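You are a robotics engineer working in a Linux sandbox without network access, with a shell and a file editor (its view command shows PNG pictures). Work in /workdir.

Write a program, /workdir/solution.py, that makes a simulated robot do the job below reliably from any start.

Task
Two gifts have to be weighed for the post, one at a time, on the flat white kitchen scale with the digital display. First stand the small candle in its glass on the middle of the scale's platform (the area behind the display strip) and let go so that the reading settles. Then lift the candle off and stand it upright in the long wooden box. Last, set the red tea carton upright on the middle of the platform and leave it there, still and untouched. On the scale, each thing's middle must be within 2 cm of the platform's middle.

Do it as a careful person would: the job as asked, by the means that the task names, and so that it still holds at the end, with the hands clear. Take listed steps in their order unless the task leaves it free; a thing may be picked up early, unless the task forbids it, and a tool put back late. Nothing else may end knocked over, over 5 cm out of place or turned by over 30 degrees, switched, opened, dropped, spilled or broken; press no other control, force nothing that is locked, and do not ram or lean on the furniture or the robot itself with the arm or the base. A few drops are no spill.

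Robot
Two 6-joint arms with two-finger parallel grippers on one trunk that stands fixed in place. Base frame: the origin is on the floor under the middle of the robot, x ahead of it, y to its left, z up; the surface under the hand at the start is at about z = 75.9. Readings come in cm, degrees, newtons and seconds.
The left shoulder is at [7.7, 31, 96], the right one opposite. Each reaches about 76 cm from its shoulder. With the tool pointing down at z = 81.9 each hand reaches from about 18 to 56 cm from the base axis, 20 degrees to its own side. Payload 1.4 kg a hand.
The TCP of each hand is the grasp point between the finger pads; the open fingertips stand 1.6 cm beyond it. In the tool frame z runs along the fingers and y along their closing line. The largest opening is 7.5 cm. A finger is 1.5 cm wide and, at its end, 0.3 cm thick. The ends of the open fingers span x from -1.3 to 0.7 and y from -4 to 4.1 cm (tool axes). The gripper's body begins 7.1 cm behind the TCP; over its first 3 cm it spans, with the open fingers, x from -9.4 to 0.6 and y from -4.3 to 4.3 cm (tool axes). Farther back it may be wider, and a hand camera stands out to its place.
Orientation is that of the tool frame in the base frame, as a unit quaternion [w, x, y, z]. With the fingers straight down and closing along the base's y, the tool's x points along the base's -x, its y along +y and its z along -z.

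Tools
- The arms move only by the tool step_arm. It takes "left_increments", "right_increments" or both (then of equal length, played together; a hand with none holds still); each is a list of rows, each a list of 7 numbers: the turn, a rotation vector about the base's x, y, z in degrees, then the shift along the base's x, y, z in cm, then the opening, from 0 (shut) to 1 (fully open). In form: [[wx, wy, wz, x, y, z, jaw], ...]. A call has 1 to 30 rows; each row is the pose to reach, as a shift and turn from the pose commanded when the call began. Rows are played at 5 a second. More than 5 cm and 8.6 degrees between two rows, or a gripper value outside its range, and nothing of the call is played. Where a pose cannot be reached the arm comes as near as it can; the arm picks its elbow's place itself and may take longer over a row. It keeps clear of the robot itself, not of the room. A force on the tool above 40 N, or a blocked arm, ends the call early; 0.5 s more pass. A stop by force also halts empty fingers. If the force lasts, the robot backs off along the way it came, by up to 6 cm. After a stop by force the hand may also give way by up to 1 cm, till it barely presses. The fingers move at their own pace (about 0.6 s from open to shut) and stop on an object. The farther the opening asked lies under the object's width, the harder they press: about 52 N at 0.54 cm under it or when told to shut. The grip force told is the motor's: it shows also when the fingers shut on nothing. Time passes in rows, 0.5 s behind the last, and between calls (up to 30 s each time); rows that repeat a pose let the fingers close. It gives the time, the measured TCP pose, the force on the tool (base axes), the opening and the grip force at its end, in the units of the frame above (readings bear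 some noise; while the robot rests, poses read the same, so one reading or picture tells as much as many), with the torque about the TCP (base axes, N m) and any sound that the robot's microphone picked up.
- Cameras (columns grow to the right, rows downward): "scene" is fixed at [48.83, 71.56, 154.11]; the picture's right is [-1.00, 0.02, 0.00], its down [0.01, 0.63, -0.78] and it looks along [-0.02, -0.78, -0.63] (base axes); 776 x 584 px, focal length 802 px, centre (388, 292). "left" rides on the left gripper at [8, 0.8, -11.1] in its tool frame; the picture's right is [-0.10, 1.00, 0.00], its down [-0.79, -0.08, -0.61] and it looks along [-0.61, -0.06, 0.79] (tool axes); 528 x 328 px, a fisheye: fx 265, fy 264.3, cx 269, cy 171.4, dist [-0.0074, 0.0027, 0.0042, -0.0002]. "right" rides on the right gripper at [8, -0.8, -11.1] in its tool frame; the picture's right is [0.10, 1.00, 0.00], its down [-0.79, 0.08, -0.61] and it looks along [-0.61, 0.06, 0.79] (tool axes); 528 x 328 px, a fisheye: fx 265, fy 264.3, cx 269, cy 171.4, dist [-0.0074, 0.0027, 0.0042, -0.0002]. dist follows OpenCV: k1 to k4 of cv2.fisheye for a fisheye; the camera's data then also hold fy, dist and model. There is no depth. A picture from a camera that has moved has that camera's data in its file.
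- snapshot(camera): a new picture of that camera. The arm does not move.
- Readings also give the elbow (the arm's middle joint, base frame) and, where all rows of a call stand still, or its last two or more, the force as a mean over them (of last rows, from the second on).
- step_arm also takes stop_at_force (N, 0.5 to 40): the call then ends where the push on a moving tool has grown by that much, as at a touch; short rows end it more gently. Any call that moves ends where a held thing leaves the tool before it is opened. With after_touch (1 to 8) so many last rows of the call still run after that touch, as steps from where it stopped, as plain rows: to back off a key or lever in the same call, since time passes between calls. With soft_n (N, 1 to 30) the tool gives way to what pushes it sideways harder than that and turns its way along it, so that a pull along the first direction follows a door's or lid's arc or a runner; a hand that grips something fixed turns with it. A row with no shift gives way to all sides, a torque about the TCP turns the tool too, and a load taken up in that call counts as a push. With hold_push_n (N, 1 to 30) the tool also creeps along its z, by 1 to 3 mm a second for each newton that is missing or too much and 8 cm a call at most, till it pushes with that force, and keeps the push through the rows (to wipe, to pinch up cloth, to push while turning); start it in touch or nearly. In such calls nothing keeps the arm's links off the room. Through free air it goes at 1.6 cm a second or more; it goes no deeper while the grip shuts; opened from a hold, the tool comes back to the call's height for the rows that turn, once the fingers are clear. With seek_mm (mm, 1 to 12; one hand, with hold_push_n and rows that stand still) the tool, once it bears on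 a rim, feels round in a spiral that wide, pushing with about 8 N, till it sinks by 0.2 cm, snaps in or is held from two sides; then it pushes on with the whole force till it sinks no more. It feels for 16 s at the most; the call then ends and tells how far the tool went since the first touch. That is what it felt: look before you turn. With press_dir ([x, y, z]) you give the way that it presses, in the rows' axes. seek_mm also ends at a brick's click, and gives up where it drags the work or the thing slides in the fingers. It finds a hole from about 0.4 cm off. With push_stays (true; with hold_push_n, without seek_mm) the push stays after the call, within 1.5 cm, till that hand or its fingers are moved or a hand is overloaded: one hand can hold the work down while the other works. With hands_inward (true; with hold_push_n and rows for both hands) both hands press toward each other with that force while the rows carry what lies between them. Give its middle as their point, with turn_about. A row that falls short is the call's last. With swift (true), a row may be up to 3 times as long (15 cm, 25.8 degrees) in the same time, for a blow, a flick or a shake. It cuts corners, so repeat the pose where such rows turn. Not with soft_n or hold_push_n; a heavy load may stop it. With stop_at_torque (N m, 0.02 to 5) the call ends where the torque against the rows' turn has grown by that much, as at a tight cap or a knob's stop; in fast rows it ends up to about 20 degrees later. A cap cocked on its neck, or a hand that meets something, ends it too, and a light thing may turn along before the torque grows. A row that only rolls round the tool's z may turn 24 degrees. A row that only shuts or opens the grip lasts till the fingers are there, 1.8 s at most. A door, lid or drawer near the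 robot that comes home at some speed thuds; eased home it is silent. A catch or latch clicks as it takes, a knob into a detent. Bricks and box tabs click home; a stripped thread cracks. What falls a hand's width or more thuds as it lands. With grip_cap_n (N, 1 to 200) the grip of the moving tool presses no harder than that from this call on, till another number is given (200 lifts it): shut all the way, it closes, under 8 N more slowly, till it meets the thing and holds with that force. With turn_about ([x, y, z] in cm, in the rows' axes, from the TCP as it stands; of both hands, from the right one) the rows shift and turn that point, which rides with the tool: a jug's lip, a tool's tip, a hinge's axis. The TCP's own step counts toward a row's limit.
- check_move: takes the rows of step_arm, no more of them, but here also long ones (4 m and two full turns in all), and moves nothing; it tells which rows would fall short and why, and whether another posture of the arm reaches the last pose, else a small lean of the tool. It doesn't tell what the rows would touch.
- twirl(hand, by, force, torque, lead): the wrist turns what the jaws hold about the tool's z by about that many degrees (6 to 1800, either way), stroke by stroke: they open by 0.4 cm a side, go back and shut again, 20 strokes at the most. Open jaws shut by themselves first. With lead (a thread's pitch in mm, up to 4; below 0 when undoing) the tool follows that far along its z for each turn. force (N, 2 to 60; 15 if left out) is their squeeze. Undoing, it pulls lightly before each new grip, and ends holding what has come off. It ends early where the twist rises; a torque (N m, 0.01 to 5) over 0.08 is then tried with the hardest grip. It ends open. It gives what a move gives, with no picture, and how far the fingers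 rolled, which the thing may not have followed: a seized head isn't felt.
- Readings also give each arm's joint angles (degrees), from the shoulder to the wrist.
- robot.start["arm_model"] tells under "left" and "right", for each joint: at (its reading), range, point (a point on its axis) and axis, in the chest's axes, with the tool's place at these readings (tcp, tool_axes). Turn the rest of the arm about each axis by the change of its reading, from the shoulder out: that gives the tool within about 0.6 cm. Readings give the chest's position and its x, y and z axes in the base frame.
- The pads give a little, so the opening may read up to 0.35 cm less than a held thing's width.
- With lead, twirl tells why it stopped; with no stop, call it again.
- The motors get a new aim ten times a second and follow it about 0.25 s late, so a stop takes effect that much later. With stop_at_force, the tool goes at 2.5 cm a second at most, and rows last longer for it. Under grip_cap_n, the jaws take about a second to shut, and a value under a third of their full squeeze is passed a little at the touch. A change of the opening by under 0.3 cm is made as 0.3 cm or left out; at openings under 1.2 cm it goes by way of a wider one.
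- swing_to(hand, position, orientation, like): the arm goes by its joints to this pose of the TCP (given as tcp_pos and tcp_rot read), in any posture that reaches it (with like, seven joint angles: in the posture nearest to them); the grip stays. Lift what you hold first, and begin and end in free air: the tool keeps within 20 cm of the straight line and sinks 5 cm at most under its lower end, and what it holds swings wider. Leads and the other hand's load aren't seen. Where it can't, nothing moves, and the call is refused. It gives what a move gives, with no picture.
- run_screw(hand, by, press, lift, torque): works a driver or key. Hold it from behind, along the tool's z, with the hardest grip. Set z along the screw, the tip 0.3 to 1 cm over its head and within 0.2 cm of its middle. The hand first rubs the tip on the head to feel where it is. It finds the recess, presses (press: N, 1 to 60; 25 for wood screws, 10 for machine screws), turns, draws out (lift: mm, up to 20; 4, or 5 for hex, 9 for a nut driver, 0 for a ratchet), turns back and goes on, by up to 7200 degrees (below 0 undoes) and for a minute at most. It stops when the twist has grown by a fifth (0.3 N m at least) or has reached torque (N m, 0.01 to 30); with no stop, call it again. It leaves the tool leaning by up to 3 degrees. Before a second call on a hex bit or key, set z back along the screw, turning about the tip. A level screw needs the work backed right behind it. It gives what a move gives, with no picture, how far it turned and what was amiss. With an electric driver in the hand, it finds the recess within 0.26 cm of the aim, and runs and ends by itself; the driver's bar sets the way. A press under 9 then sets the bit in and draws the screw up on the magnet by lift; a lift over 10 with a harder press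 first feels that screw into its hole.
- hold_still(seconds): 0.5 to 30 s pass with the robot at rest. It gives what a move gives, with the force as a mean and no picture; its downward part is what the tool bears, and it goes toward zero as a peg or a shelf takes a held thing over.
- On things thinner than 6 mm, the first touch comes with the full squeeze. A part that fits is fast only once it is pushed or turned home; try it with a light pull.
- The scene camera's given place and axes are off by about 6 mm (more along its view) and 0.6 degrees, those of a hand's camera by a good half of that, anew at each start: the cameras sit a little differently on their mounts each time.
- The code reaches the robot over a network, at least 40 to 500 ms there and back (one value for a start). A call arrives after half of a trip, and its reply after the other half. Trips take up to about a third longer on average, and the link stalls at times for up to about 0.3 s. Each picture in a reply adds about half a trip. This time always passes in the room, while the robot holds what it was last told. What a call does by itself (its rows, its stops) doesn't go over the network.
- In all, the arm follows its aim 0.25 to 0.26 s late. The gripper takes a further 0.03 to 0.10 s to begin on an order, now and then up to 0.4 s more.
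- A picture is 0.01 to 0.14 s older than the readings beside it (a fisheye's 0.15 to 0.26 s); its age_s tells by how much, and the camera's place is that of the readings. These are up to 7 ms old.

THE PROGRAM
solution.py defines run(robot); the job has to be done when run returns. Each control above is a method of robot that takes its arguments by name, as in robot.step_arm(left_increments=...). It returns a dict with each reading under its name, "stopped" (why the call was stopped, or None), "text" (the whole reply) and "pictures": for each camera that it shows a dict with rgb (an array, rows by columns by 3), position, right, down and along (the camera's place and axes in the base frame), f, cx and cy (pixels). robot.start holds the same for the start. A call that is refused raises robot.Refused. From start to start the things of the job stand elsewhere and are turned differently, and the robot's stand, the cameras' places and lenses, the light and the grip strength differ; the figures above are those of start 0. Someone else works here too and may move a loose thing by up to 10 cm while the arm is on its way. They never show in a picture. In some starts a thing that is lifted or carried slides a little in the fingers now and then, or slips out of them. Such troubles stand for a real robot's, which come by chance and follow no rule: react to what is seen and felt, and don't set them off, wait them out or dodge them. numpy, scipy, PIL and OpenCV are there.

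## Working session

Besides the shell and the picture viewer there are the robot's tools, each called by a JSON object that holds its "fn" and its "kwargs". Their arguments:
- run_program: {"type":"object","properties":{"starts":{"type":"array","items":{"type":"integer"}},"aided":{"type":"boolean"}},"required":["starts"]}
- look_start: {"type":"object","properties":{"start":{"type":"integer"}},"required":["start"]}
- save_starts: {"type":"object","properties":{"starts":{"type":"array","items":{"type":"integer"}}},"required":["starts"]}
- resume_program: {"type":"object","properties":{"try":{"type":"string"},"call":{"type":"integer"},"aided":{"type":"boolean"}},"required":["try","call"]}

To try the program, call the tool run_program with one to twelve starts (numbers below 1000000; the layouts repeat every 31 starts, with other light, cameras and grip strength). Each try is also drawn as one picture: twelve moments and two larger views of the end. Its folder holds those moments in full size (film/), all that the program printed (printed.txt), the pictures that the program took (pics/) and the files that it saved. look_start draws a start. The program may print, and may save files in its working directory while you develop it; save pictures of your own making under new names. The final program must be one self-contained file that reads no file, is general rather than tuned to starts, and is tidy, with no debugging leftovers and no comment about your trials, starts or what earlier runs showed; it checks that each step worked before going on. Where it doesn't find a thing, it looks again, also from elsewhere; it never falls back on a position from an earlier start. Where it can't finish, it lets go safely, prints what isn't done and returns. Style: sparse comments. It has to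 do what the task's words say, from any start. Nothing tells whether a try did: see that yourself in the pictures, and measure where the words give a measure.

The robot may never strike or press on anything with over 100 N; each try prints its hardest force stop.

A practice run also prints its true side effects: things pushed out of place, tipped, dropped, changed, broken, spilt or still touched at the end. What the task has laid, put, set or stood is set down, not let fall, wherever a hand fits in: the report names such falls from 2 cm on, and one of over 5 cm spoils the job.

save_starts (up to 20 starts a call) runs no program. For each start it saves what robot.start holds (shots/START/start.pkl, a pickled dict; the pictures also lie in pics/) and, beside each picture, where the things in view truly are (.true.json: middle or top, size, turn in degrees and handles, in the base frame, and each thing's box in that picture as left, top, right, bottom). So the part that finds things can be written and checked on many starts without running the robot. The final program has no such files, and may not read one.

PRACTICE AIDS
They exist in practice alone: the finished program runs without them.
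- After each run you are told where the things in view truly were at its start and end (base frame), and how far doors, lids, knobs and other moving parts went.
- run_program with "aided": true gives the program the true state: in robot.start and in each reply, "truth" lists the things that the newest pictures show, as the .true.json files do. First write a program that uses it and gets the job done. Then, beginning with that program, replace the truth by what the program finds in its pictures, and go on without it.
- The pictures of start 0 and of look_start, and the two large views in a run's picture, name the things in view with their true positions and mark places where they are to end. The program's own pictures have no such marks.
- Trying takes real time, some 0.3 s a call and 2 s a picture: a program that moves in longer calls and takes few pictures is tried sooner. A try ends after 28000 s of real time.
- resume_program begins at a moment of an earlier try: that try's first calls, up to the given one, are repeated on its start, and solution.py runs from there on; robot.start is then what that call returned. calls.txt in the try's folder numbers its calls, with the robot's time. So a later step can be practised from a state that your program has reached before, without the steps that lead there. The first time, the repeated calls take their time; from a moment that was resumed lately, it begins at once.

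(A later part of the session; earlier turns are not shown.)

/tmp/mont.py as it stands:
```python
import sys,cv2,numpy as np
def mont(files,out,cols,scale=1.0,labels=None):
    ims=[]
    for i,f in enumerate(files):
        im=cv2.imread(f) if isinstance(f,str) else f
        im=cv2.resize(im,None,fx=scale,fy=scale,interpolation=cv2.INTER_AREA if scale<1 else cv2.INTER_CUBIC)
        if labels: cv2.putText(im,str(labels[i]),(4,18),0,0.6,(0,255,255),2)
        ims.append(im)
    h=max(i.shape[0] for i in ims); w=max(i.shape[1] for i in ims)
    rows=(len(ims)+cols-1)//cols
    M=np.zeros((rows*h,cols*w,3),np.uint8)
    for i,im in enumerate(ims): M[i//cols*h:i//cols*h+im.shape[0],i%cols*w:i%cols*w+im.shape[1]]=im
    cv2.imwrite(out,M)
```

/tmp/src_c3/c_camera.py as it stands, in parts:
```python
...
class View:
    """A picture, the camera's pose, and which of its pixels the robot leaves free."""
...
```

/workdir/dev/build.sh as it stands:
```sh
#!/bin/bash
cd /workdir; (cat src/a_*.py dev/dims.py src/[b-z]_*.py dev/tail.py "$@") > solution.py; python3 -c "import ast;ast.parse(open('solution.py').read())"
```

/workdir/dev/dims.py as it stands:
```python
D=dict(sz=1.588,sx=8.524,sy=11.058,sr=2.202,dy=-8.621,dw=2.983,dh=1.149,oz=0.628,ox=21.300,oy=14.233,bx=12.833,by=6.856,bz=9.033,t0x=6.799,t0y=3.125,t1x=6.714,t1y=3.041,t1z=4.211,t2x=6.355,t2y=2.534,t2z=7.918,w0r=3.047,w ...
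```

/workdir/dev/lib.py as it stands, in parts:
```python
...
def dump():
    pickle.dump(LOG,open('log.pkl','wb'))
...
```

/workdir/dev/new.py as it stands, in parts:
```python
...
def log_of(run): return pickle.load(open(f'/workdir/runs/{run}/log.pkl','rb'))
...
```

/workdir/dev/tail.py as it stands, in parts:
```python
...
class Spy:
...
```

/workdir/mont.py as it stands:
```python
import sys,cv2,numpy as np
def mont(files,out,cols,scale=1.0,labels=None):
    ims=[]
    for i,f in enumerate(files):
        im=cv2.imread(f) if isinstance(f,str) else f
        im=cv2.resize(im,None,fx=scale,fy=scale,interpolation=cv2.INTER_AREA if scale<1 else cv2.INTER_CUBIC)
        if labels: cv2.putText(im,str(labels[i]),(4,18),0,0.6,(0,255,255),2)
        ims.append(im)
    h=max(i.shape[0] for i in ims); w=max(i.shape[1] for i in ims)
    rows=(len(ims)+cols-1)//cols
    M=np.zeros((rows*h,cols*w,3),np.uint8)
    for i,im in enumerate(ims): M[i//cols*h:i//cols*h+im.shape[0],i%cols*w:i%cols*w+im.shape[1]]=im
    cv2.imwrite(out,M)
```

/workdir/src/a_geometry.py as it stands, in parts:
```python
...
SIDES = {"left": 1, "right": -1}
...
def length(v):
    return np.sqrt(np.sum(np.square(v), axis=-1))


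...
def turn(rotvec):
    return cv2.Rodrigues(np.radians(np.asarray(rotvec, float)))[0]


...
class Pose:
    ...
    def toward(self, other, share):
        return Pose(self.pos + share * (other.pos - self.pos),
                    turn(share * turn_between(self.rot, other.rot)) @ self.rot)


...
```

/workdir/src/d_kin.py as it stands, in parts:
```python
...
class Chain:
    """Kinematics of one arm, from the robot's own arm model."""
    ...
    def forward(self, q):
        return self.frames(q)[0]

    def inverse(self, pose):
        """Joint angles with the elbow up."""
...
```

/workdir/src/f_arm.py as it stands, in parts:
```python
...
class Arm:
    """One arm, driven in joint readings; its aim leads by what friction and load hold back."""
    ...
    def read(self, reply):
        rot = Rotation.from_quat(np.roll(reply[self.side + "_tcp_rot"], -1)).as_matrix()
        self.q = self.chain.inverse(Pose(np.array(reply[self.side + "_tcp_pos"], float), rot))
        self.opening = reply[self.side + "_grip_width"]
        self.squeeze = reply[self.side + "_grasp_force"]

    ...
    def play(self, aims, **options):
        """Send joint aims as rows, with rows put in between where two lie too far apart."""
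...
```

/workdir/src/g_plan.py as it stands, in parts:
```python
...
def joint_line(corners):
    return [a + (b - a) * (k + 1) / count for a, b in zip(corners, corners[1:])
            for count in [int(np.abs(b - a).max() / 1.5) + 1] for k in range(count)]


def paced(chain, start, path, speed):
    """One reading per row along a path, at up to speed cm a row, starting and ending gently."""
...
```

View /tmp/v/a.png

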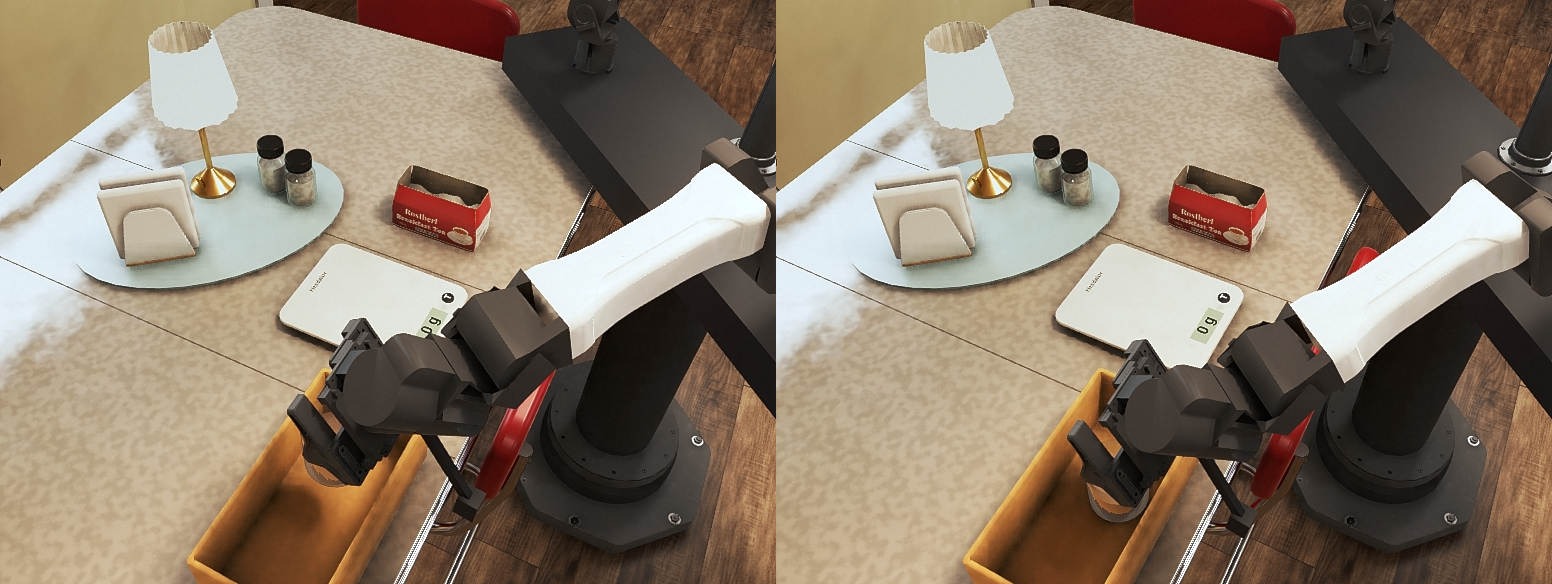

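```bash
cd /workdir; python3 - <<'E'
exec(open('/workdir/dev/new.py').read())
def mounts(run,thr=0):
    L=log_of(run); last={}; out=[]
    for i,(k,r) in enumerate(L):
        for s in SIDES:
            if s+'_tcp_pos' in r: last[s]=Pose(np.array(r[s+'_tcp_pos']),Rotation.from_quat(np.roll(r[s+'_tcp_rot'],-1)).as_matrix()),r[s+'_joint angles']
        if k=='snapshot':
            for cam,p in r['pictures'].items():
                if cam!='scene':
                    v=View(cam,p); m=last[cam][0].inverse()@v.given
                    out.append((i,cam,m,last[cam][1],list(r.keys()) if i==53 else ''))
    return out
for i,cam,m,q,keys in mounts('011_start17')[:22]: print(i,cam,m.pos,Rotation.from_matrix(m.rot).as_rotvec(degrees=True),q,keys)
print('----')
for run in sorted(os.listdir('runs')):
    if run[:3] in('007','008','009','010','011'):
        try: M=mounts(run)
        except Exception as e: continue
        for s in SIDES:
            ms=[x for x in M if x[1]==s]; med=np.median([x[2].pos for x in ms],0)
            for x in ms:
                if length(x[2].pos-med)>0.15: print(run,x[0],s,x[2].pos-med,x[3])
E
```

```text
5 left [  8.05   0.78 -11.14] [-28.47 -31.41  91.83] [31.5, 1.3, 0.0, 91.0, 78.2, 89.5, 0.2] 
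7 left [  8.01   0.82 -11.13] [-28.43 -31.56  91.81] [31.0, -24.9, 0.0, 117.8, 49.0, 89.8, -0.2] 
10 right [  8.02  -0.82 -11.08] [-30.55 -27.81  81.13] [32.1, 1.2, 0.0, 92.1, 77.8, 90.4, 0.9] 
12 right [  7.99  -0.84 -11.04] [-30.54 -27.79  81.17] [31.9, -24.9, 0.0, 118.1, 49.4, 90.5, 0.4] 
15 right [  7.99  -0.78 -11.  ] [-30.54 -27.9   81.13] [16.3, 45.8, 0.0, 62.0, 18.1, 104.8, 12.8] 
18 right [  8.   -0.8 -11. ] [-30.56 -27.72  81.06] [15.5, 53.6, 0.0, 61.1, 12.8, 103.9, 12.4] 
20 right [  7.98  -0.77 -11.02] [-30.51 -27.86  81.  ] [14.9, 59.0, 0.0, 57.4, 10.9, 103.6, 11.7] 
22 right [  8.02  -0.82 -10.99] [-30.58 -27.82  81.05] [14.7, 64.3, 0.0, 53.7, 9.0, 103.7, 11.7] 
25 right [  8.    -0.81 -11.02] [-30.56 -27.72  81.05] [14.8, 62.0, 0.0, 54.5, 11.3, 103.7, 11.7] 
28 right [  8.    -0.77 -10.99] [-30.51 -27.83  81.1 ] [38.4, 50.8, 0.0, 68.9, 13.2, 116.0, 24.8] 
35 right [  8.    -0.76 -11.02] [-30.47 -27.9   81.07] [44.8, 32.4, 0.0, 93.0, 8.0, 120.6, 29.7] 
40 left [  7.99   0.75 -11.11] [-28.4  -31.4   91.85] [26.6, 24.1, 0.0, 115.8, -10.6, 87.3, -0.3] 
43 left [  7.94   0.74 -11.12] [-28.38 -31.35  91.8 ] [27.0, 34.4, 0.0, 104.2, -10.3, 87.9, 0.5] 
45 left [  7.96   0.76 -11.11] [-28.47 -31.36  91.79] [26.9, 40.7, 0.0, 97.4, -10.0, 87.8, 0.7] 
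47 left [  8.     0.76 -11.08] [-28.43 -31.5   91.71] [26.9, 47.3, 0.0, 89.7, -9.5, 88.0, 0.8] 
50 left [  7.96   0.77 -11.13] [-28.4  -31.41  91.78] [26.7, 43.8, 0.0, 91.1, -7.0, 87.7, 0.8] 
53 left [  7.65   0.92 -11.14] [-29.15 -31.82  92.5 ] [-8.2, 69.1, 0.0, 28.6, 47.4, 46.7, -36.1] ['stopped', 'text', 'taken', 'truth', 'pictures', 'kw']
62 left [  7.95   0.77 -11.14] [-28.59 -31.39  91.85] [-8.1, 65.0, 0.0, 43.4, 32.5, 45.9, -35.8] 
65 left [  8.02   0.78 -11.14] [-28.39 -31.46  91.82] [1.9, 0.6, 0.0, 91.2, 77.1, 90.2, 0.2] 
68 left [  7.98   0.76 -11.13] [-28.41 -31.38  91.76] [-11.2, 57.1, 0.0, 45.7, 48.9, 49.6, -43.3] 
71 left [  7.97   0.76 -11.12] [-28.35 -31.48  91.73] [-9.3, 62.8, 0.0, 42.7, 42.4, 49.5, -40.3] 
73 left [  8.01   0.77 -11.11] [-28.44 -31.46  91.69] [-17.0, 48.5, 0.0, 51.7, 53.4, 46.0, -49.3] 
----
008_start14 10 right [0.16 0.05 0.01] [31.8, 1.0, 0.0, 91.5, 77.7, 90.1, 0.4]
010_start22 28 left [ 0.28  0.13 -0.1 ] [25.0, 61.6, 0.0, 58.3, 12.2, 116.5, 11.8]
010_start22 45 left [-0.27 -0.12  0.07] [27.9, 51.0, 0.0, 82.2, -10.0, 119.4, 13.4]
010_start22 47 left [-0.55 -0.26  0.12] [27.9, 51.0, 0.0, 82.2, -10.0, 119.4, 13.4]
010_start22 58 left [ 0.22  0.04 -0.02] [22.6, 80.3, 0.0, 31.4, 7.8, 114.8, 10.6]
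010_start22 69 left [-0.36  0.02 -0.13] [23.9, 70.4, 0.0, 51.3, 1.0, 116.1, 11.0]
010_start22 75 left [-0.71 -0.2   0.19] [23.0, 82.5, 0.0, 29.0, 10.8, 115.0, 10.4]
010_start22 85 left [ 0.19  0.05 -0.04] [27.2, 52.7, 0.0, 74.8, -2.8, 118.2, 12.5]
010_start22 98 left [ 0.21  0.06 -0.02] [23.0, 81.5, 0.0, 33.2, -0.5, 116.4, 8.4]
010_start22 104 left [ 0.33  0.14 -0.03] [23.1, 81.8, 0.0, 32.9, 0.3, 116.6, 8.2]
010_start22 119 left [ 0.29  0.02 -0.02] [23.1, 81.4, 0.0, 32.7, 0.8, 116.5, 8.3]
010_start22 133 left [ 0.35  0.09 -0.04] [22.8, 81.1, 0.0, 33.4, 0.5, 116.2, 8.5]
010_start22 139 left [ 0.3   0.05 -0.04] [23.1, 81.1, 0.0, 33.0, 0.3, 116.5, 8.4]
010_start22 141 left [-0.37 -0.09  0.07] [24.0, 71.6, 0.0, 51.0, -6.2, 117.2, 8.9]
010_start22 165 left [ 0.33  0.19 -0.03] [22.9, 81.8, 0.0, 33.4, 0.0, 116.2, 8.5]
010_start29 10 right [ 0.06 -0.09 -0.11] [31.4, 1.4, 0.0, 90.8, 77.9, 89.6, -0.5]
010_start7 80 right [-0.23 -0.06  0.  ] [-55.3, -7.9, 0.0, 100.6, 67.3, 89.8, -0.3]
011_start17 53 left [-0.34  0.16 -0.04] [-8.2, 69.1, 0.0, 28.6, 47.4, 46.7, -36.1]
011_start17 116 left [ 0.17 -0.09  0.06] [-10.7, 60.0, 0.0, 35.6, 52.4, 48.7, -41.9]
011_start17 128 left [ 0.14 -0.01  0.15] [-8.9, 63.9, 0.0, 39.4, 43.9, 49.5, -40.0]
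011_start22 27 left [ 0.58  0.03 -0.04] [20.2, 86.7, 0.0, 25.1, 9.6, 90.6, -1.3]
011_start22 29 left [-0.19 -0.05  0.04] [20.2, 51.6, 0.0, 87.5, -15.5, 90.6, -1.5]
011_start22 39 left [ 0.16 -0.03 -0.03] [20.2, 82.9, 0.0, 31.7, -2.1, 90.7, -1.4]
011_start7 30 left [ 0.28  0.09 -0.05] [19.4, 74.7, 0.0, 42.2, 7.0, 89.4, -1.1]
numpy/_core/fromnumeric.py:3860: RuntimeWarning: Mean of empty slice.
  return _methods._mean(a, axis=axis, dtype=dtype,
numpy/_core/_methods.py:144: RuntimeWarning: invalid value encountered in scalar divide
  ret = ret.dtype.type(ret / rcount)
```

```bash
cd /workdir; grep -vE "routes|^(left|right|chest)|     (scale|carton|box) " runs/011_start22/dev.txt | cut -c1-200 | sed -n '22,75p'; python3 - <<'E'
exec(open('/workdir/dev/new.py').read())
def aims(run):
    L=log_of(run); ch={s:Chain(L[0][1],s) for s in SIDES}
    def pose(r,s): return Pose(np.array(r[s+'_tcp_pos']),Rotation.from_quat(np.roll(r[s+'_tcp_rot'],-1)).as_matrix())
    aim={s:pose(L[0][1],s) for s in SIDES}
    for i,(k,r) in enumerate(L):
        if k!='step_arm': continue
        for s in SIDES:
            rows=r['kw'].get(s+'_increments')
            if rows:
                P=[Pose(aim[s].pos+np.array(x[3:6]),turn(x[:3])@aim[s].rot) for x in rows]
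                aim[s]=pose(r,s) if r['stopped'] else P[-1]
                yield i,s,ch[s],P,pose(r,s),r
for run,idx in (('011_start22',(23,25,26,28,38)),('011_start17',(52,))):
  for i,s,c,P,m,r in aims(run):
    if i in idx:
        print(run,i,s,r['time_s'],'meas',c.inverse(m),m.pos,r[s+'_contact_force'],r['stopped'])
        for p in P[-12:]: print('     ',c.inverse(p),p.pos)
E
```

```text
[13 t31]  view 0 scene scale:0.81/0.8 box:0.70/0.6 carton:0.70/1.0 tray:0.76/0.7 lamp:0.60/0.7 shaker:0.88/1.0 second:0.90/1.0 napkin:0.49/1.0 candle:0.75/0.7
[13 t31]  view 1 left scale:0.79/0.4 box:0.73/0.7 carton:0.77/0.7 tray:0.46/0.6 shaker:0.85/0.6 napkin:0.53/0.4
[13 t31]  view 2 left scale:0.73/0.6 box:0.79/0.4 carton:0.73/1.0 tray:0.50/0.7 lamp:0.35/0.4 shaker:0.85/1.0 second:0.79/0.8 napkin:0.58/1.0 candle:0.65/1.0
[13 t31]  view 3 right scale:0.69/0.8 box:0.70/0.9 carton:0.72/0.6 tray:0.74/0.2 napkin:0.51/0.1 candle:0.82/0.5
[13 t31]  view 4 right scale:0.71/0.9 box:0.71/0.9 carton:0.76/1.0 tray:0.62/0.7 lamp:0.77/0.6 napkin:0.62/1.0 candle:0.59/1.0
[13 t31]     candle true [73.3  7.6 80.1] tilt 0 err [ 0.44  0.03 -0.  ] yaw 0.0 
[13 t31] plan candle (np.float64(7.727676679421006), Grasp(side='left', yaw=np.float64(4.228127641652229), pitch=65, hold=(5.2, 0.6), slope=40))
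[14 t67]   follow left n=24 miss [ 0.06 -0.11  0.08] [ 1.  1. -1. -1.  1.  1.] [-0.14 -0.13  0.27  0.05 -0.29  0.05] 7.5
[16 t67] MOVED candle [-0.23 73.44  7.18  0.  ] [ 0.55 74.66  4.55  0.  ]
[16 t67]  view 5 left scale:0.74/0.0 carton:0.61/0.2 tray:0.66/0.4 lamp:0.59/0.7 shaker:0.69/1.0 second:0.50/1.0 napkin:0.61/0.9 candle:0.64/1.0
[16 t67]  view 6 scene scale:0.87/0.2 box:0.65/0.7 tray:0.71/0.6 lamp:0.62/0.7 shaker:0.87/1.0 second:0.89/1.0 napkin:0.51/1.0 candle:0.77/0.9
[16 t67]     candle true [74.   4.6 80.1] tilt 0 err [ 0.75 -0.2   0.01] yaw 0.0 
[16 t67] AGAIN something has been moved
[18 t67]  view 7 left scale:0.77/0.0 carton:0.62/0.2 tray:0.68/0.4 lamp:0.62/0.7 shaker:0.72/1.0 second:0.52/1.0 napkin:0.62/0.9 candle:0.65/1.0
[18 t67]  view 8 scene scale:0.91/0.2 box:0.65/0.6 tray:0.72/0.6 lamp:0.63/0.7 shaker:0.87/1.0 second:0.89/1.0 napkin:0.51/1.0 candle:0.76/0.9
[18 t67]     candle true [74.   4.6 80.1] tilt 0 err [ 0.78 -0.22  0.01] yaw 0.0 
[18 t67] plan candle (np.float64(7.096254611077683), Grasp(side='left', yaw=np.float64(-20.42510388512023), pitch=65, hold=(5.2, 0.6), slope=25))
[19 t75]   follow left n=6 miss [-0.05  0.32 -0.44] [-1. -1.  1. -1. -1. -1.] [ 0.23 -0.29  0.05 -0.47 -0.03  0.15] 7.5
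[21 t75]  view 9 left scale:0.79/0.2 carton:0.68/0.8 tray:0.61/0.2 lamp:0.64/0.6 shaker:0.59/0.9 second:0.64/1.0 napkin:0.57/0.7 candle:0.67/1.0
[21 t75]  view 10 scene box:0.62/0.4 carton:0.82/0.1 tray:0.71/0.5 lamp:0.62/0.7 shaker:0.87/1.0 second:0.89/1.0 napkin:0.50/1.0 candle:0.78/0.4
[21 t75]     candle true [74.   4.6 80.1] tilt 0 err [ 0.81 -0.19  0.01] yaw 0.0 
[21 t75] off [-0.87 -0.07 10.92]
[22 t80]   follow left n=9 miss [-0.14  0.01  0.01] [ 1.  1. -1.  1.  1.  1.] [-0.16  0.38 -0.83  0.56 -0.48 -0.04] 7.5
[23 t80]  view 11 left scale:0.69/0.1 carton:0.66/0.6 tray:0.59/0.2 lamp:0.62/0.6 shaker:0.51/0.4 second:0.81/0.5 napkin:0.55/0.5 candle:0.64/1.0
[23 t80]     candle true [74.   4.6 80.1] tilt 0 err [ 0.78 -0.31  0.02] yaw 0.0 
[23 t80] off [-0.27 -0.23  6.14]
[24 t83]   follow left n=6 miss [ 0.01 -0.03  0.09] [ 1.  1. -1.  1. -1.  1.] [-0.06  0.12 -0.15  0.19 -0.13  0.05] 7.5
[25 t83]  view 12 left scale:0.75/0.1 carton:0.69/0.5 tray:0.47/0.2 lamp:0.60/0.5 napkin:0.52/0.4 candle:0.60/1.0
[25 t83]     candle true [74.   4.6 80.1] tilt 0 err [ 1.03 -0.39  0.01] yaw 0.0 
[25 t83] off [-0.24 -0.01  3.21]
[26 t86]   follow left n=6 miss [-0.77  0.53 -2.92] [-1.  1. -1.  1. -1.  1.] [ 0.17 -2.72  1.44 -2.12  0.01  0.03] 7.5
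[27 t86]  view 13 left scale:0.67/0.1 napkin:0.41/0.3
[27 t86]     candle true [74.   4.6 80.1] tilt 0 err [ 1.03 -0.39  0.01] yaw 0.0 
[27 t86] AGAIN the candle is not where it was
[28 t91] STOPPED time_s: 91.4
stops so far: 1
stopped in row 12 (left hand): the arm was blocked; the commanded pose is now the measured one
[28 t91] AGAIN stopped in row 12 (left hand): the arm was blocked; the commanded pose is now the measured one
[30 t91]  view 14 left 
[30 t91]  view 15 scene box:0.62/0.4 carton:0.80/0.6 tray:0.72/0.5 lamp:0.62/0.7 shaker:0.87/1.0 second:0.89/1.0 napkin:0.51/1.0 candle:0.77/0.5
[30 t91]     candle true [74.   4.6 80.1] tilt 0 err [ 0.95 -0.21  0.01] yaw 0.0 
[30 t91] plan candle (np.float64(10.635987299814985), Grasp(side='left', yaw=np.float64(-20.375984600199345), pitch=70, hold=(5.2, 0), slope=40))
[31 t98]   follow left n=5 miss [ 0.78 -0.39  0.68] [ 1. -1. -1. -1.  1.  1.] [-0.1  -0.93  2.35 -0.11 -0.11 -0.16] 7.5
[33 t98]  view 16 left carton:0.69/0.5 tray:0.63/0.1 lamp:0.66/0.6 shaker:0.69/1.0 second:0.77/1.0 napkin:0.60/0.4 candle:0.67/0.4
[33 t98]  view 17 scene scale:0.90/0.1 box:0.62/0.5 tray:0.73/0.6 lamp:0.62/0.7 shaker:0.88/0.4 second:0.89/1.0 napkin:0.48/1.0 candle:0.76/0.6
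[33 t98]     candle true [74.   4.6 80.1] tilt 0 err [ 0.91 -0.24  0.01] yaw 0.0 
[33 t98] off [4.68 0.06 9.66]
[34 t102]   follow left n=8 miss [0.1  0.2  0.16] [-1.  1. -1.  1.  0. -1.] [ 0.19  0.11  0.22 -0.4   0.11  0.36] 7.5
[35 t102]  view 18 left scale:0.66/0.1 carton:0.67/0.5 tray:0.57/0.2 lamp:0.64/0.6 shaker:0.65/0.9 second:0.73/0.6 napkin:0.66/0.3 candle:0.67/0.8
[35 t102]     candle true [74.   4.6 80.1] tilt 0 err [ 0.99 -0.19  0.01] yaw 0.0 
[35 t102] off [2.05 0.11 5.72]
[36 t105]   follow left n=6 miss [ 0.   -0.04  0.1 ] [-0.  1. -1.  1.  1.  1.] [ 0.03  0.09  0.08 -0.15  0.03  0.04] 7.5
[37 t105]  view 19 left carton:0.68/0.5 tray:0.54/0.2 lamp:0.57/0.5 shaker:0.46/0.3 napkin:0.61/0.3 candle:0.48/1.0
[37 t105]     candle true [74.   4.6 80.1] tilt 0 err [ 1.1  -0.27  0.01] yaw 0.0 
011_start22 26 left 86.5 meas [20.23 86.71 25.13  9.6  90.61 -1.26] [73.21  5.53 77.7 ] [11.4, -3.4, -2.1] None
      [20.53 71.04 51.43 -3.89 90.36 -1.18] [71.48  5.69 81.15]
      [20.52 72.99 48.01 -2.4  90.41 -1.19] [71.93  5.56 80.9 ]
      [20.51 76.34 41.98  0.33 90.38 -1.15] [72.6   5.3  80.52]
      [20.51 80.01 35.23  3.46 90.35 -1.11] [73.2   5.07 80.17]
      [20.1  83.05 29.48  6.21 90.33 -1.09] [73.75  5.4  79.95]
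      [20.1  84.27 27.19  7.3  90.32 -1.08] [73.87  5.36 79.85]
      [20.1  84.27 27.19  7.3  90.32 -1.08] [73.87  5.36 79.85]
011_start22 28 left 91.4 meas [ 20.18  51.6   87.46 -15.47  90.48  -1.52] [63.2   9.25 80.87] [-6.3, 2.7, -0.8] stopped in row 12 (left hand): the arm was blocked; the commanded pose is now the measured one
      [20.09 82.43 32.    5.9  90.32 -1.09] [73.18  5.62 78.89]
      [20.09 77.78 40.67  1.93 90.31 -1.1 ] [72.45  5.89 79.25]
      [20.09 72.71 49.73 -1.99 90.31 -1.11] [71.41  6.27 79.82]
      [20.09 68.57 56.81 -4.91 90.31 -1.7 ] [70.4   6.68 80.38]
      [20.09 64.9  62.87 -7.27 90.3  -1.7 ] [69.38  7.05 80.95]
      [20.09 61.52 68.3  -9.28 90.3  -1.71] [68.36  7.43 81.52]
      [ 20.09  58.37  73.17 -10.97  90.3   -1.71] [67.34  7.8  82.09]
      [ 20.09  55.36  77.68 -12.45  90.3   -1.72] [66.33  8.17 82.66]
      [ 20.09  52.75  81.48 -13.61  90.3   -1.72] [65.41  8.5  83.18]
      [ 20.1   51.14  83.75 -14.27  90.3   -1.72] [64.84  8.71 83.51]
      [ 20.1   50.49  84.68 -14.53  90.3   -1.72] [64.6   8.8  83.64]
      [ 20.1   50.49  84.68 -14.53  90.3   -1.72] [64.6   8.8  83.64]
011_start22 38 left 108.7 meas [20.2  83.08 31.37 -1.99 90.7  -1.35] [75.09  4.91 81.27] [6.6, -1.9, 0.7] None
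      [ 20.07  71.43  54.24 -10.61  90.64  -1.15] [72.14  6.13 80.84]
      [20.06 73.15 51.59 -9.69 90.64 -1.14] [72.51  6.   80.47]
      [20.06 75.96 47.12 -8.03 90.65 -1.12] [73.07  5.8  79.91]
      [20.06 78.75 42.54 -6.23 90.66 -1.09] [73.57  5.62 79.4 ]
      [20.06 80.72 39.21 -4.87 90.65 -1.07] [73.88  5.5  79.08]
      [20.06 81.51 37.89 -4.33 90.65 -1.07] [74.    5.46 78.94]
      [20.06 81.51 37.89 -4.33 90.65 -1.07] [74.    5.46 78.94]
011_start17 52 left 159.4 meas [ -8.19  69.44  27.9   47.87  46.73 -36.12] [67.75 29.29 88.59] [16.1, 2.0, -2.4] None
      [ 10.2   38.8   80.19   6.09  67.59 -13.81] [63.51 14.21 93.15]
      [  8.48  38.71  76.89  10.07  65.49 -15.48] [63.92 15.48 94.57]
      [  6.2   41.64  73.58  13.15  62.72 -17.79] [64.5  17.19 93.29]
      [  3.76  43.56  70.15  15.82  59.77 -20.37] [65.21 19.05 93.26]
      [  1.4   45.84  66.01  18.98  56.91 -23.02] [65.92 20.91 93.22]
      [ -0.88  48.56  61.02  22.73  54.17 -25.77] [66.61 22.76 93.18]
      [ -3.09  51.84  54.89  27.22  51.53 -28.61] [67.3  24.61 93.15]
      [ -5.21  55.95  47.1   32.71  49.02 -31.57] [67.97 26.46 93.1 ]
      [ -7.06  60.91  37.55  39.11  46.85 -34.34] [68.54 28.12 93.05]
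      [ -8.2   65.61  28.31  44.87  45.53 -36.15] [68.88 29.17 93.01]
      [ -8.4   66.29  27.57  45.14  45.3  -36.47] [68.94 29.36 92.74]
      [ -8.4   66.29  27.57  45.14  45.3  -36.47] [68.94 29.36 92.74]
```

```bash
cd /workdir; cat >> dev/new.py <<'E'
def rpose(r,s): return Pose(np.array(r[s+'_tcp_pos']),Rotation.from_quat(np.roll(r[s+'_tcp_rot'],-1)).as_matrix())
def aims(run):
    L=log_of(run); ch={s:Chain(L[0][1],s) for s in SIDES}
    aim={s:rpose(L[0][1],s) for s in SIDES}
    for i,(k,r) in enumerate(L):
        if k!='step_arm': continue
        for s in SIDES:
            rows=r['kw'].get(s+'_increments')
            if rows:
                P=[aim[s]]+[Pose(aim[s].pos+np.array(x[3:6]),turn(x[:3])@aim[s].rot) for x in rows]
                aim[s]=rpose(r,s) if r['stopped'] else P[-1]
                later=None
                if i+1<len(L) and L[i+1][0]=='snapshot' and s in L[i+1][1]['pictures']:
                    later=View(s,L[i+1][1]['pictures'][s]).given@(rpose(L[0][1],s).inverse()@View(s,L[0][1]['pictures'][s]).given).inverse()
                yield i,s,ch[s],P,rpose(r,s),r,later,L
E
python3 - <<'E' 2>/dev/null
exec(open('/workdir/dev/new.py').read())
np.set_printoptions(precision=1)
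out=[]
for run in sorted(os.listdir('runs')):
    if run[:3] not in('007','008','009','010','011') or run=='010_start22': continue
    stopped=set()
    for i,s,c,P,m,r,later,L in aims(run):
        if r['stopped']: stopped.add(s)
        qa=c.inverse(P[-1]); qm=c.inverse(m)
        if qa[2]<42 and len(P)>5 and s not in stopped and later is not None:
            Q=np.array([c.inverse(p) for p in P]); v=np.diff(Q,axis=0)[-5:]; v=v[np.abs(v[:,2]).argmax()]
            prev=[x for k,x in L[:i] if 'time_s' in x][-1]['time_s']
            out.append((qa[2],f"{run:12s}{i:4d} aim{qa[1:4]} v{v[1:4]} err{(qm-qa)[1:4]} {(m.pos-P[-1].pos)} later {later.pos-m.pos} F{r[s+'_contact_force']} n{len(P)-1}"))
for _,o in sorted(out): print(o)
E
```

```text
011_start22   26 aim[84.3 27.2  7.3] v[ 3.7 -6.8  3.1] err[ 2.4 -2.1  2.3] [-0.7  0.2 -2.2] later [-0.2  0.1 -0.7] F[11.4, -3.4, -2.1] n7
011_start1    58 aim[62.7 27.5 58. ] v[ 0.9 -4.1  3.2] err[-1.3  1.8 -1. ] [-0.  -0.1  0.3] later [0.1 0.  0. ] F[-6.5, 0.1, -2.4] n13
011_start17   52 aim[66.3 27.6 45.1] v[ 5.  -9.6  6.4] err[3.1 0.3 2.7] [-1.2 -0.1 -4.1] later [ 0.3 -0.1  0.5] F[16.1, 2.0, -2.4] n20
007_start1    65 aim[64.1 27.8 57.4] v[ 0.7 -3.7  3. ] err[-1.9  2.7 -1.8] [ 0.1 -0.1  0.6] later [ 0.1  0.1 -0. ] F[4.9, -0.5, 1.3] n13
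010_start25   82 aim[59.3 28.4 58.3] v[ 1.  -4.2  3.2] err[-0.8  0.9 -0.3] [-0.   0.1  0.3] later [ 0.  -0.1  0.1] F[-10.1, 5.8, -3.8] n13
011_start1    52 aim[60.7 30.1 54.5] v[  5.9 -10.9   6.4] err[-0.4  2.2  0.4] [-0.7 -0.5 -1.1] later [0.1 0.1 0. ] F[-8.2, 1.5, -4.0] n24
007_start1    55 aim[60.4 30.2 54.4] v[ 3.3 -6.4  4.3] err[-0.5  2.5 -0. ] [-0.6 -0.5 -1.2] later [0.1 0.  0. ] F[-7.2, 0.0, -2.6] n26
008_start12   62 aim[63.4 31.8 34.3] v[ 0.4 -3.   2.7] err[-1.1  1.  -0.7] [ 0.  -0.2  0.7] later [ 0. -0.  0.] F[-9.5, -2.7, -1.8] n13
009_start21   83 aim[58.4 32.1 55.2] v[ 0.7 -3.6  2.9] err[-0.4  0.2 -0.3] [0.2 0.1 0.4] later [ 0. -0.  0.] F[3.1, -1.3, 0.6] n13
008_start8    22 aim[83.4 32.4 -3.4] v[ 3.2 -6.   2.9] err[-0.9  0.  -0.2] [ 0.2 -0.3  1.2] later [0.1 0.  0. ] F[-4.2, 0.3, 2.2] n7
008_start12   56 aim[60.9 33.6 31.6] v[ 3.5 -6.4  3. ] err[0.4 0.9 1.7] [-0.7 -0.2 -1.6] later [0. 0. 0.] F[-10.7, -1.6, -3.8] n25
010_start24   58 aim[59.1 34.1 50.9] v[ 0.5 -3.3  2.8] err[-0.5  0.1 -0.2] [ 0.1 -0.1  0.4] later [ 0.1 -0.   0. ] F[4.7, -0.4, 1.6] n13
009_start21   52 aim[59.2 34.3 55.4] v[ 3.4 -6.5  4.6] err[-0.6  1.4  0.2] [-0.4  0.1 -0.4] later [0.1 0.  0. ] F[3.4, -0.2, -0.1] n22
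008_start9    52 aim[59.4 34.8 37.8] v[ 2.9 -5.3  2.5] err[-0.1  1.8  1.1] [-0.9 -0.1 -1.4] later [ 0. -0.  0.] F[-6.6, 0.0, -3.8] n23
010_start24   52 aim[57.9 35.2 48. ] v[ 3.8 -7.   3.7] err[-0.1  1.6  0.7] [-0.7  0.  -1.1] later [ 0.1 -0.   0. ] F[-7.7, -1.4, -3.7] n23
010_start29   58 aim[60.6 35.2 38.8] v[ 0.4 -3.   2.7] err[-0.8  0.8 -0.8] [ 0.1 -0.2  0.5] later [ 0.1 -0.   0. ] F[-3.0, 0.1, 0.1] n13
009_start21   58 aim[60.3 35.3 54.9] v[ 0.3 -2.9  2.6] err[-0.5  1.9 -1.3] [-0.1  0.  -0.4] later [0.1 0.  0. ] F[-5.5, -0.3, -2.0] n13
010_start29   51 aim[59.6 35.5 35.6] v[ 3.9 -7.5  4.2] err[0.2 1.1 1.4] [-0.7  0.1 -1.4] later [ 0.1 -0.  -0. ] F[-0.6, -0.3, -2.1] n19
010_start26   71 aim[72.3 35.5 38.8] v[ 2.  -2.7  0.5] err[-1.   0.7 -0.2] [ 0.1 -0.1  0.8] later [0.  0.1 0.1] F[-8.4, -1.5, 1.0] n7
009_start7    28 aim[77.1 35.7 16.8] v[ 0.6 -1.5  0.5] err[-0.1 -1.   1.1] [ 0.  -0.1  0.5] later [0.  0.  0.1] F[2.8, -2.1, -0.2] n5
011_start26   72 aim[72.2 35.8 38.4] v[ 2.2 -2.9  0.7] err[-1.2  0.9 -0.4] [ 0.1 -0.1  0.7] later [-0.   0.1  0.1] F[-6.2, -0.8, -0.2] n7
009_start16   70 aim[62.7 36.3 33.4] v[ 2.  -2.5  2.4] err[-0.5  0.6 -0.4] [-0.  -0.1  0.3] later [ 0.1 -0.   0. ] F[-6.7, -0.7, -2.5] n13
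009_start16   61 aim[60.9 36.5 30.5] v[ 3.6 -6.9  3.8] err[-0.4  2.8  0.8] [-0.9  0.1 -1.8] later [ 0.1 -0.   0. ] F[-8.7, -0.7, -3.7] n21
009_start19   21 aim[78.4 36.8  3.1] v[ 2.6 -4.3  1.7] err[-1.4  1.9 -1.5] [-0.  -0.3  0.8] later [0.1 0.  0. ] F[-9.1, 3.7, 2.6] n7
010_start19   21 aim[78.5 36.9  2.6] v[ 2.6 -4.2  1.6] err[-1.4  1.6 -1. ] [-0.1 -0.3  0.8] later [0.1 0.1 0. ] F[-9.4, 3.7, 1.5] n7
010_start26   74 aim[67.  37.6 41.1] v[-1.3  0.6  0.5] err[1.2 1.2 0.1] [-0.8 -0.1 -2. ] later [0.  0.1 0. ] F[10.4, 0.6, -1.8] n6
009_start20   69 aim[71.  37.8 40.5] v[ 1.7 -2.1  0.2] err[-1.6  2.2 -1. ] [-0.1 -0.1  0.6] later [-0. -0. -0.] F[-8.6, 0.0, 0.5] n7
008_start14   54 aim[56.9 38.  44.1] v[ 3.7 -6.9  4.8] err[-0.2  1.9  0.2] [-0.5  0.1 -1.2] later [ 0.  -0.1  0.1] F[-8.5, -1.3, -4.9] n23
009_start15   67 aim[70.7 38.5 40.5] v[ 1.7 -2.   0.5] err[-0.6 -0.   0.5] [ 0.  -0.2  0.5] later [-0. -0. -0.] F[-8.1, -1.2, 0.7] n7
008_start13   79 aim[66.7 38.7 42.3] v[-0.9  0.3  0.4] err[1.7 0.1 0.5] [-0.6  0.1 -2. ] later [ 0.1  0.  -0. ] F[5.0, 0.6, -3.1] n6
008_start13   76 aim[70.7 38.7 39. ] v[ 1.9 -2.3  0.4] err[-1.6  2.2 -1. ] [-0.1 -0.1  0.6] later [ 0.1  0.1 -0. ] F[-8.3, -0.4, 0.8] n7
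009_start16   96 aim[54.7 38.8 50.6] v[ 0.4 -3.1  2.7] err[-0.4 -0.2  0.1] [0.1 0.1 0.5] later [ 0.1 -0.   0. ] F[-7.7, 3.8, -2.3] n13
010_start7    21 aim[75.9 39.  15.8] v[ 2.1 -3.5  1.3] err[-1.  -0.2 -0.3] [ 0.4 -0.4  1.4] later [ 0.1 -0.   0.1] F[2.3, -2.3, 1.3] n8
011_start26   75 aim[66.3 39.  40.3] v[-1.2  0.5  0.5] err[1.7 0.2 0.7] [-0.7 -0.1 -2. ] later [-0.   0.1  0.1] F[5.3, 0.4, -2.9] n6
010_start30   21 aim[77.1 39.3  1. ] v[ 2.6 -4.4  1.8] err[-1.2  0.9 -0.6] [ 0.  -0.2  0.9] later [ 0.1  0.  -0. ] F[-8.9, 3.9, 0.6] n7
011_start15   71 aim[70.2 39.4 40.1] v[ 1.7 -1.9  0.6] err[-0.8  0.5 -0.1] [ 0.1 -0.3  0.5] later [ 0. -0.  0.] F[-8.1, -1.0, 0.2] n7
008_start15   21 aim[77.  39.5  0.8] v[ 2.4 -3.7  1.2] err[-0.9  0.3 -0.2] [ 0.  -0.3  0.9] later [0. 0. 0.] F[1.9, -0.5, 0.9] n7
009_start15   22 aim[77.  39.5  0.6] v[ 2.5 -3.8  1.3] err[-1.   0.7 -0.3] [-0.  -0.2  0.8] later [0.  0.  0.1] F[-9.9, 3.4, 0.9] n7
009_start20   72 aim[65.8 39.8 43.5] v[-0.9  0.3  0.4] err[ 2.1 -0.4  1.1] [-0.7  0.  -2.1] later [-0.  -0.1  0. ] F[7.3, 0.6, -1.8] n6
011_start26   24 aim[74.7 39.9 11.1] v[ 2.3 -3.8  1.4] err[-1.6  2.3 -1.8] [ 0.  -0.2  0.7] later [0.1 0.  0. ] F[-9.3, 2.5, 0.6] n7
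007_start0    82 aim[66.  39.9 41.6] v[-0.9  0.3  0.4] err[ 2.6 -1.2  1.7] [-0.7  0.  -2.2] later [ 0.1 -0.  -0. ] F[3.9, 0.7, -3.5] n6
008_start7    32 aim[69.7 40.3 13.2] v[-1.9  1.5 -0.6] err[2.3 0.6 2.3] [-1.1  0.5 -3.8] later [ 0.  -0.   0.1] F[0.1, 1.2, -3.8] n6
008_start5    61 aim[58.3 40.7 31.1] v[ 2.7 -2.5  2.4] err[-0.9  1.2 -0.8] [-0.   0.1  0.4] later [ 0. -0.  0.] F[-10.4, 0.9, -2.2] n14
007_start4    21 aim[ 78.5  40.8 -10.2] v[ 2.5 -4.   1.4] err[-1.1  0.8 -0.4] [ 0.  -0.2  0.9] later [0.1 0.  0. ] F[-8.5, 3.0, 1.6] n7
011_start15   74 aim[65.5 40.9 42.2] v[-0.9  0.3  0.4] err[ 1.9 -0.   0.8] [-0.7  0.1 -2.1] later [-0. -0. -0.] F[4.6, 0.4, -3.0] n6
009_start7    31 aim[70. 41. 14.] v[-1.9  1.5 -0.6] err[2.6 0.3 2.2] [-1.1  0.5 -3.8] later [0.  0.  0.1] F[3.0, -0.3, -4.9] n6
009_start15   70 aim[65.6 41.1 41.8] v[-0.9  0.3  0.4] err[ 2.  -0.   1.2] [-0.9  0.  -2.2] later [-0.  0.  0.] F[-0.5, 0.8, -4.1] n6
011_start19   21 aim[76.2 41.5  0.6] v[ 2.4 -3.7  1.3] err[-1.1  1.2 -1. ] [-0.  -0.4  0.8] later [0.1 0.  0. ] F[-9.0, 3.5, 1.5] n7
008_start13   27 aim[75.4 41.5 -0.4] v[ 2.3 -3.6  1. ] err[-1.2  1.  -0.9] [ 0.  -0.3  0.9] later [0.1 0.  0. ] F[-10.0, 4.0, 0.5] n7
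008_start8    25 aim[73.7 41.5 -9.7] v[-2.6  2.9 -1.8] err[2.4 0.6 3.2] [-1.2  0.3 -4.6] later [ 0.1 -0.  -0. ] F[9.9, -1.8, -4.5] n6
011_start7    33 aim[75.9 42.   7.6] v[ 2.4 -4.3  1.8] err[-0.8 -0.5  0. ] [ 0.4 -0.2  1.3] later [ 0. -0.  0.] F[4.0, -0.9, -0.2] n7
```

```bash
cd /workdir; cat > /tmp/exp.py <<'E'
def run(robot):
    np.set_printoptions(precision=1)
    robot = Spy(robot)
    arm = Arm(robot, "left"); c = arm.chain
    def q_for(elbow, chord=76, pitch=60, az=25):
        bend = elbow - 13.8
        q2 = chord - bend / 2
        return np.array([c.sign * az, q2, elbow, 180 - pitch - q2 - elbow, 90, 0])
    def line(a, b):
        A, B = c.forward(a), c.forward(b); n = int(length(B.pos - A.pos)) + 1
        return [c.inverse(A.toward(B, (k + 1) / n)) for k in range(n)]
    def raw(path, speed):
        aims = paced(c, arm.aim, path, speed)
        try: arm.play(aims + aims[-1:])
        except Setback as e: print("   stop", str(e)[:50])
        out = [arm.q - aims[-1]]; dz = [c.forward(arm.q).pos[2] - c.forward(aims[-1]).pos[2]]
        for _ in range(3):
            arm.read(robot.hold_still(seconds=0.5)); out.append(arm.q - aims[-1]); dz.append(c.forward(arm.q).pos[2] - c.forward(aims[-1]).pos[2])
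        return " ".join(str(o[1:4]) for o in out) + " dz " + str(np.array(dz))
    home = q_for(90)
    raw(joint_line([arm.q, home]), 3)
    for speed in (0.8, 2.0):
        for elbow in (36, 31, 28, 26, 24, 21):
            print("out ", speed, elbow, raw(line(arm.aim, q_for(elbow)), speed))
            print("back", speed, elbow, raw(line(arm.aim, home), 1.2))
    pickle.dump(LOG, open('log.pkl', 'wb'))
E
dev/build.sh /tmp/exp.py
```

```text
(no output)
```

{"fn": "run_program", "kwargs": {"starts": [22], "aided": true}}

```text
start 22: the program ran to its end; ended at 180 s after 100 calls; force stops 0; side effects: none; picture: runs/012_start22/film.png
truly, at the start (base frame, cm): jar candle middle [73.3, 7.6, 80.1], turned -135.0 degrees; kitchen scale pan top [54.4, -6.6, 77.8], turned -45.0 degrees; peg box top [32.0, 3.2, 76.7], turned 124.0 degrees; tea box middle [66.5, -22.6, 79.9], turned -135.0 degrees; peg box middle [32.0, 3.2, 80.5], turned 124.0 degrees; kitchen scale tare button middle [51.0, -17.8, 77.9], slid to -0.0 (shut 0.0, open 0.2); kitchen scale middle [53.2, -7.8, 76.9], turned -45.0 degrees
truly, at the end (base frame, cm): jar candle middle [73.3, 7.6, 80.1], turned -135.0 degrees; kitchen scale pan top [54.4, -6.6, 77.8], turned -45.0 degrees; peg box top [32.0, 3.2, 76.7], turned 124.0 degrees; tea box middle [66.5, -22.6, 79.9], turned -135.0 degrees; peg box middle [32.0, 3.2, 80.5], turned 124.0 degrees; kitchen scale tare button middle [51.0, -17.8, 77.9], slid to -0.0 (shut 0.0, open 0.2); kitchen scale middle [53.2, -7.8, 76.9], turned -45.0 degrees; wad of napkins middle [72.7, 19.2, 83.6], turned -95.0 degrees; wad of napkins middle [74.3, 18.6, 84.0], turned -95.0 degrees; napkin holder middle [73.5, 19.1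, 81.8], turned -95.0 degrees
truly, parts that move: kitchen scale tare button slides from 0 (shut) to 2 (open) mm: -0 at the start, -0 to -0 on the way, -0 at the end
out  0.8 36 [-0.6 -1.2  0.3] [-0.6 -1.1  0.2] [-0.6 -1.1  0.2] [-0.6 -1.   0.2] dz [1.5 1.5 1.4 1.4]
back 0.8 36 [ 1.  -0.6  0.8] [ 1.  -0.6  0.8] [ 1.  -0.6  0.8] [ 1.  -0.6  0.8] dz [-0.8 -0.8 -0.8 -0.8]
out  0.8 31 [-1.1 -0.6 -0. ] [-1.  -0.1  0.1] [-1.1  0.1 -0. ] [-1.1  0.2 -0.1] dz [1.7 1.3 1.3 1.2]
back 0.8 31 [ 1.  -0.5  0.4] [ 1.  -0.5  0.3] [ 1.  -0.5  0.3] [ 0.9 -0.4  0.3] dz [-0.7 -0.7 -0.7 -0.7]
out  0.8 28 [-0.7  0.8 -0.1] [-0.6  1.1 -0.1] [-0.6  1.1 -0.1] [-0.7  1.3 -0.2] dz [ 0.2 -0.1 -0.1 -0.2]
back 0.8 28 [0.7 1.4 0.2] [0.7 1.4 0.3] [0.6 1.5 0.1] [0.6 1.4 0.2] dz [-1.8 -1.7 -1.7 -1.7]
out  0.8 26 [-1.   0.7 -0.2] [-1.2  1.8 -0.5] [-1.3  1.9 -0.6] [-1.1  1.5 -0.4] dz [0.7 0.3 0.3 0.3]
back 0.8 26 [1.1 1.4 0.6] [1.  0.8 0.4] [1.  0.7 0.5] [1.  0.7 0.5] dz [-2.2 -1.7 -1.7 -1.6]
out  0.8 24 [ 1.4 -0.7  1.4] [1.3 0.1 0.6] [1.1 0.6 0.3] [1.1 0.5 0.3] dz [-1.6 -1.8 -1.8 -1.8]
back 0.8 24 [0.8 1.7 0.3] [0.8 1.2 0.1] [0.8 1.1 0.1] [0.8 1.1 0.2] dz [-2.2 -1.7 -1.6 -1.6]
out  0.8 21 [ 0.2  1.9 -0. ] [ 1.1  0.8 -0.1] [ 1.7 -0.1  0.7] [ 1.7 -0.1  0.7] dz [-1.7 -1.9 -2.2 -2.2]
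back 0.8 21 [0.8 1.9 0.5] [0.7 1.1 0.3] [0.8 0.6 0.4] [0.8 0.7 0.3] dz [-2.4 -1.6 -1.4 -1.3]
out  2.0 36 [-1.  -1.2  0.4] [-1.  -0.7  0.5] [-1.  -0.6  0.4] [-1.  -0.5  0.3] dz [1.9 1.5 1.5 1.4]
back 2.0 36 [ 1.  -0.5  0.8] [ 0.8 -0.3  0.7] [ 0.8 -0.3  0.7] [ 0.8 -0.3  0.7] dz [-0.8 -0.8 -0.8 -0.8]
out  2.0 31 [ 0.4 -1.1  1.2] [ 0.6 -0.7  0.9] [ 0.6 -0.7  0.9] [ 0.6 -0.7  0.9] dz [-0.1 -0.5 -0.5 -0.5]
back 2.0 31 [0.8 0.2 0.5] [0.8 0.2 0.5] [0.8 0.2 0.5] [0.8 0.2 0.6] dz [-1.1 -1.1 -1.1 -1.1]
out  2.0 28 [ 1.4 -1.3  2.2] [ 1.3 -0.8  1.2] [ 1.3 -0.8  1.2] [ 1.3 -0.8  1.2] dz [-1.4 -1.3 -1.3 -1.3]
back 2.0 28 [0.7 1.8 0.6] [0.7 1.  0.6] [0.7 0.9 0.6] [0.7 0.9 0.7] dz [-2.2 -1.6 -1.6 -1.6]
out  2.0 26 [ 1.3 -0.5  1.3] [ 2.1 -1.5  1.2] [ 2.2 -1.5  1.6] [ 1.7 -0.3  0.8] dz [-1.6 -1.7 -2.  -2. ]
back 2.0 26 [0.7 1.8 0.4] [0.7 1.2 0.3] [0.7 1.1 0.4] [0.7 1.  0.5] dz [-2.1 -1.6 -1.6 -1.5]
out  2.0 24 [-0.3  1.5  0.8] [1.2 0.3 0.4] [1.2 0.7 0.6] [1.1 0.8 0.5] dz [-1.1 -1.8 -2.1 -2.1]
back 2.0 24 [0.7 1.6 0.7] [0.6 1.1 0.7] [0.6 1.  0.7] [0.5 1.1 0.5] dz [-2.  -1.6 -1.5 -1.5]
out  2.0 21 [ 1.4 -0.9  1.7] [ 1.8 -1.6  1.3] [ 1.5 -0.8  1. ] [ 1.6 -0.8  1.1] dz [-1.5 -1.4 -1.5 -1.7]
back 2.0 21 [0.5 1.8 0.4] [0.4 1.3 0.4] [0.4 1.2 0.4] [0.4 1.1 0.5] dz [-1.9 -1.5 -1.4 -1.4]
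```

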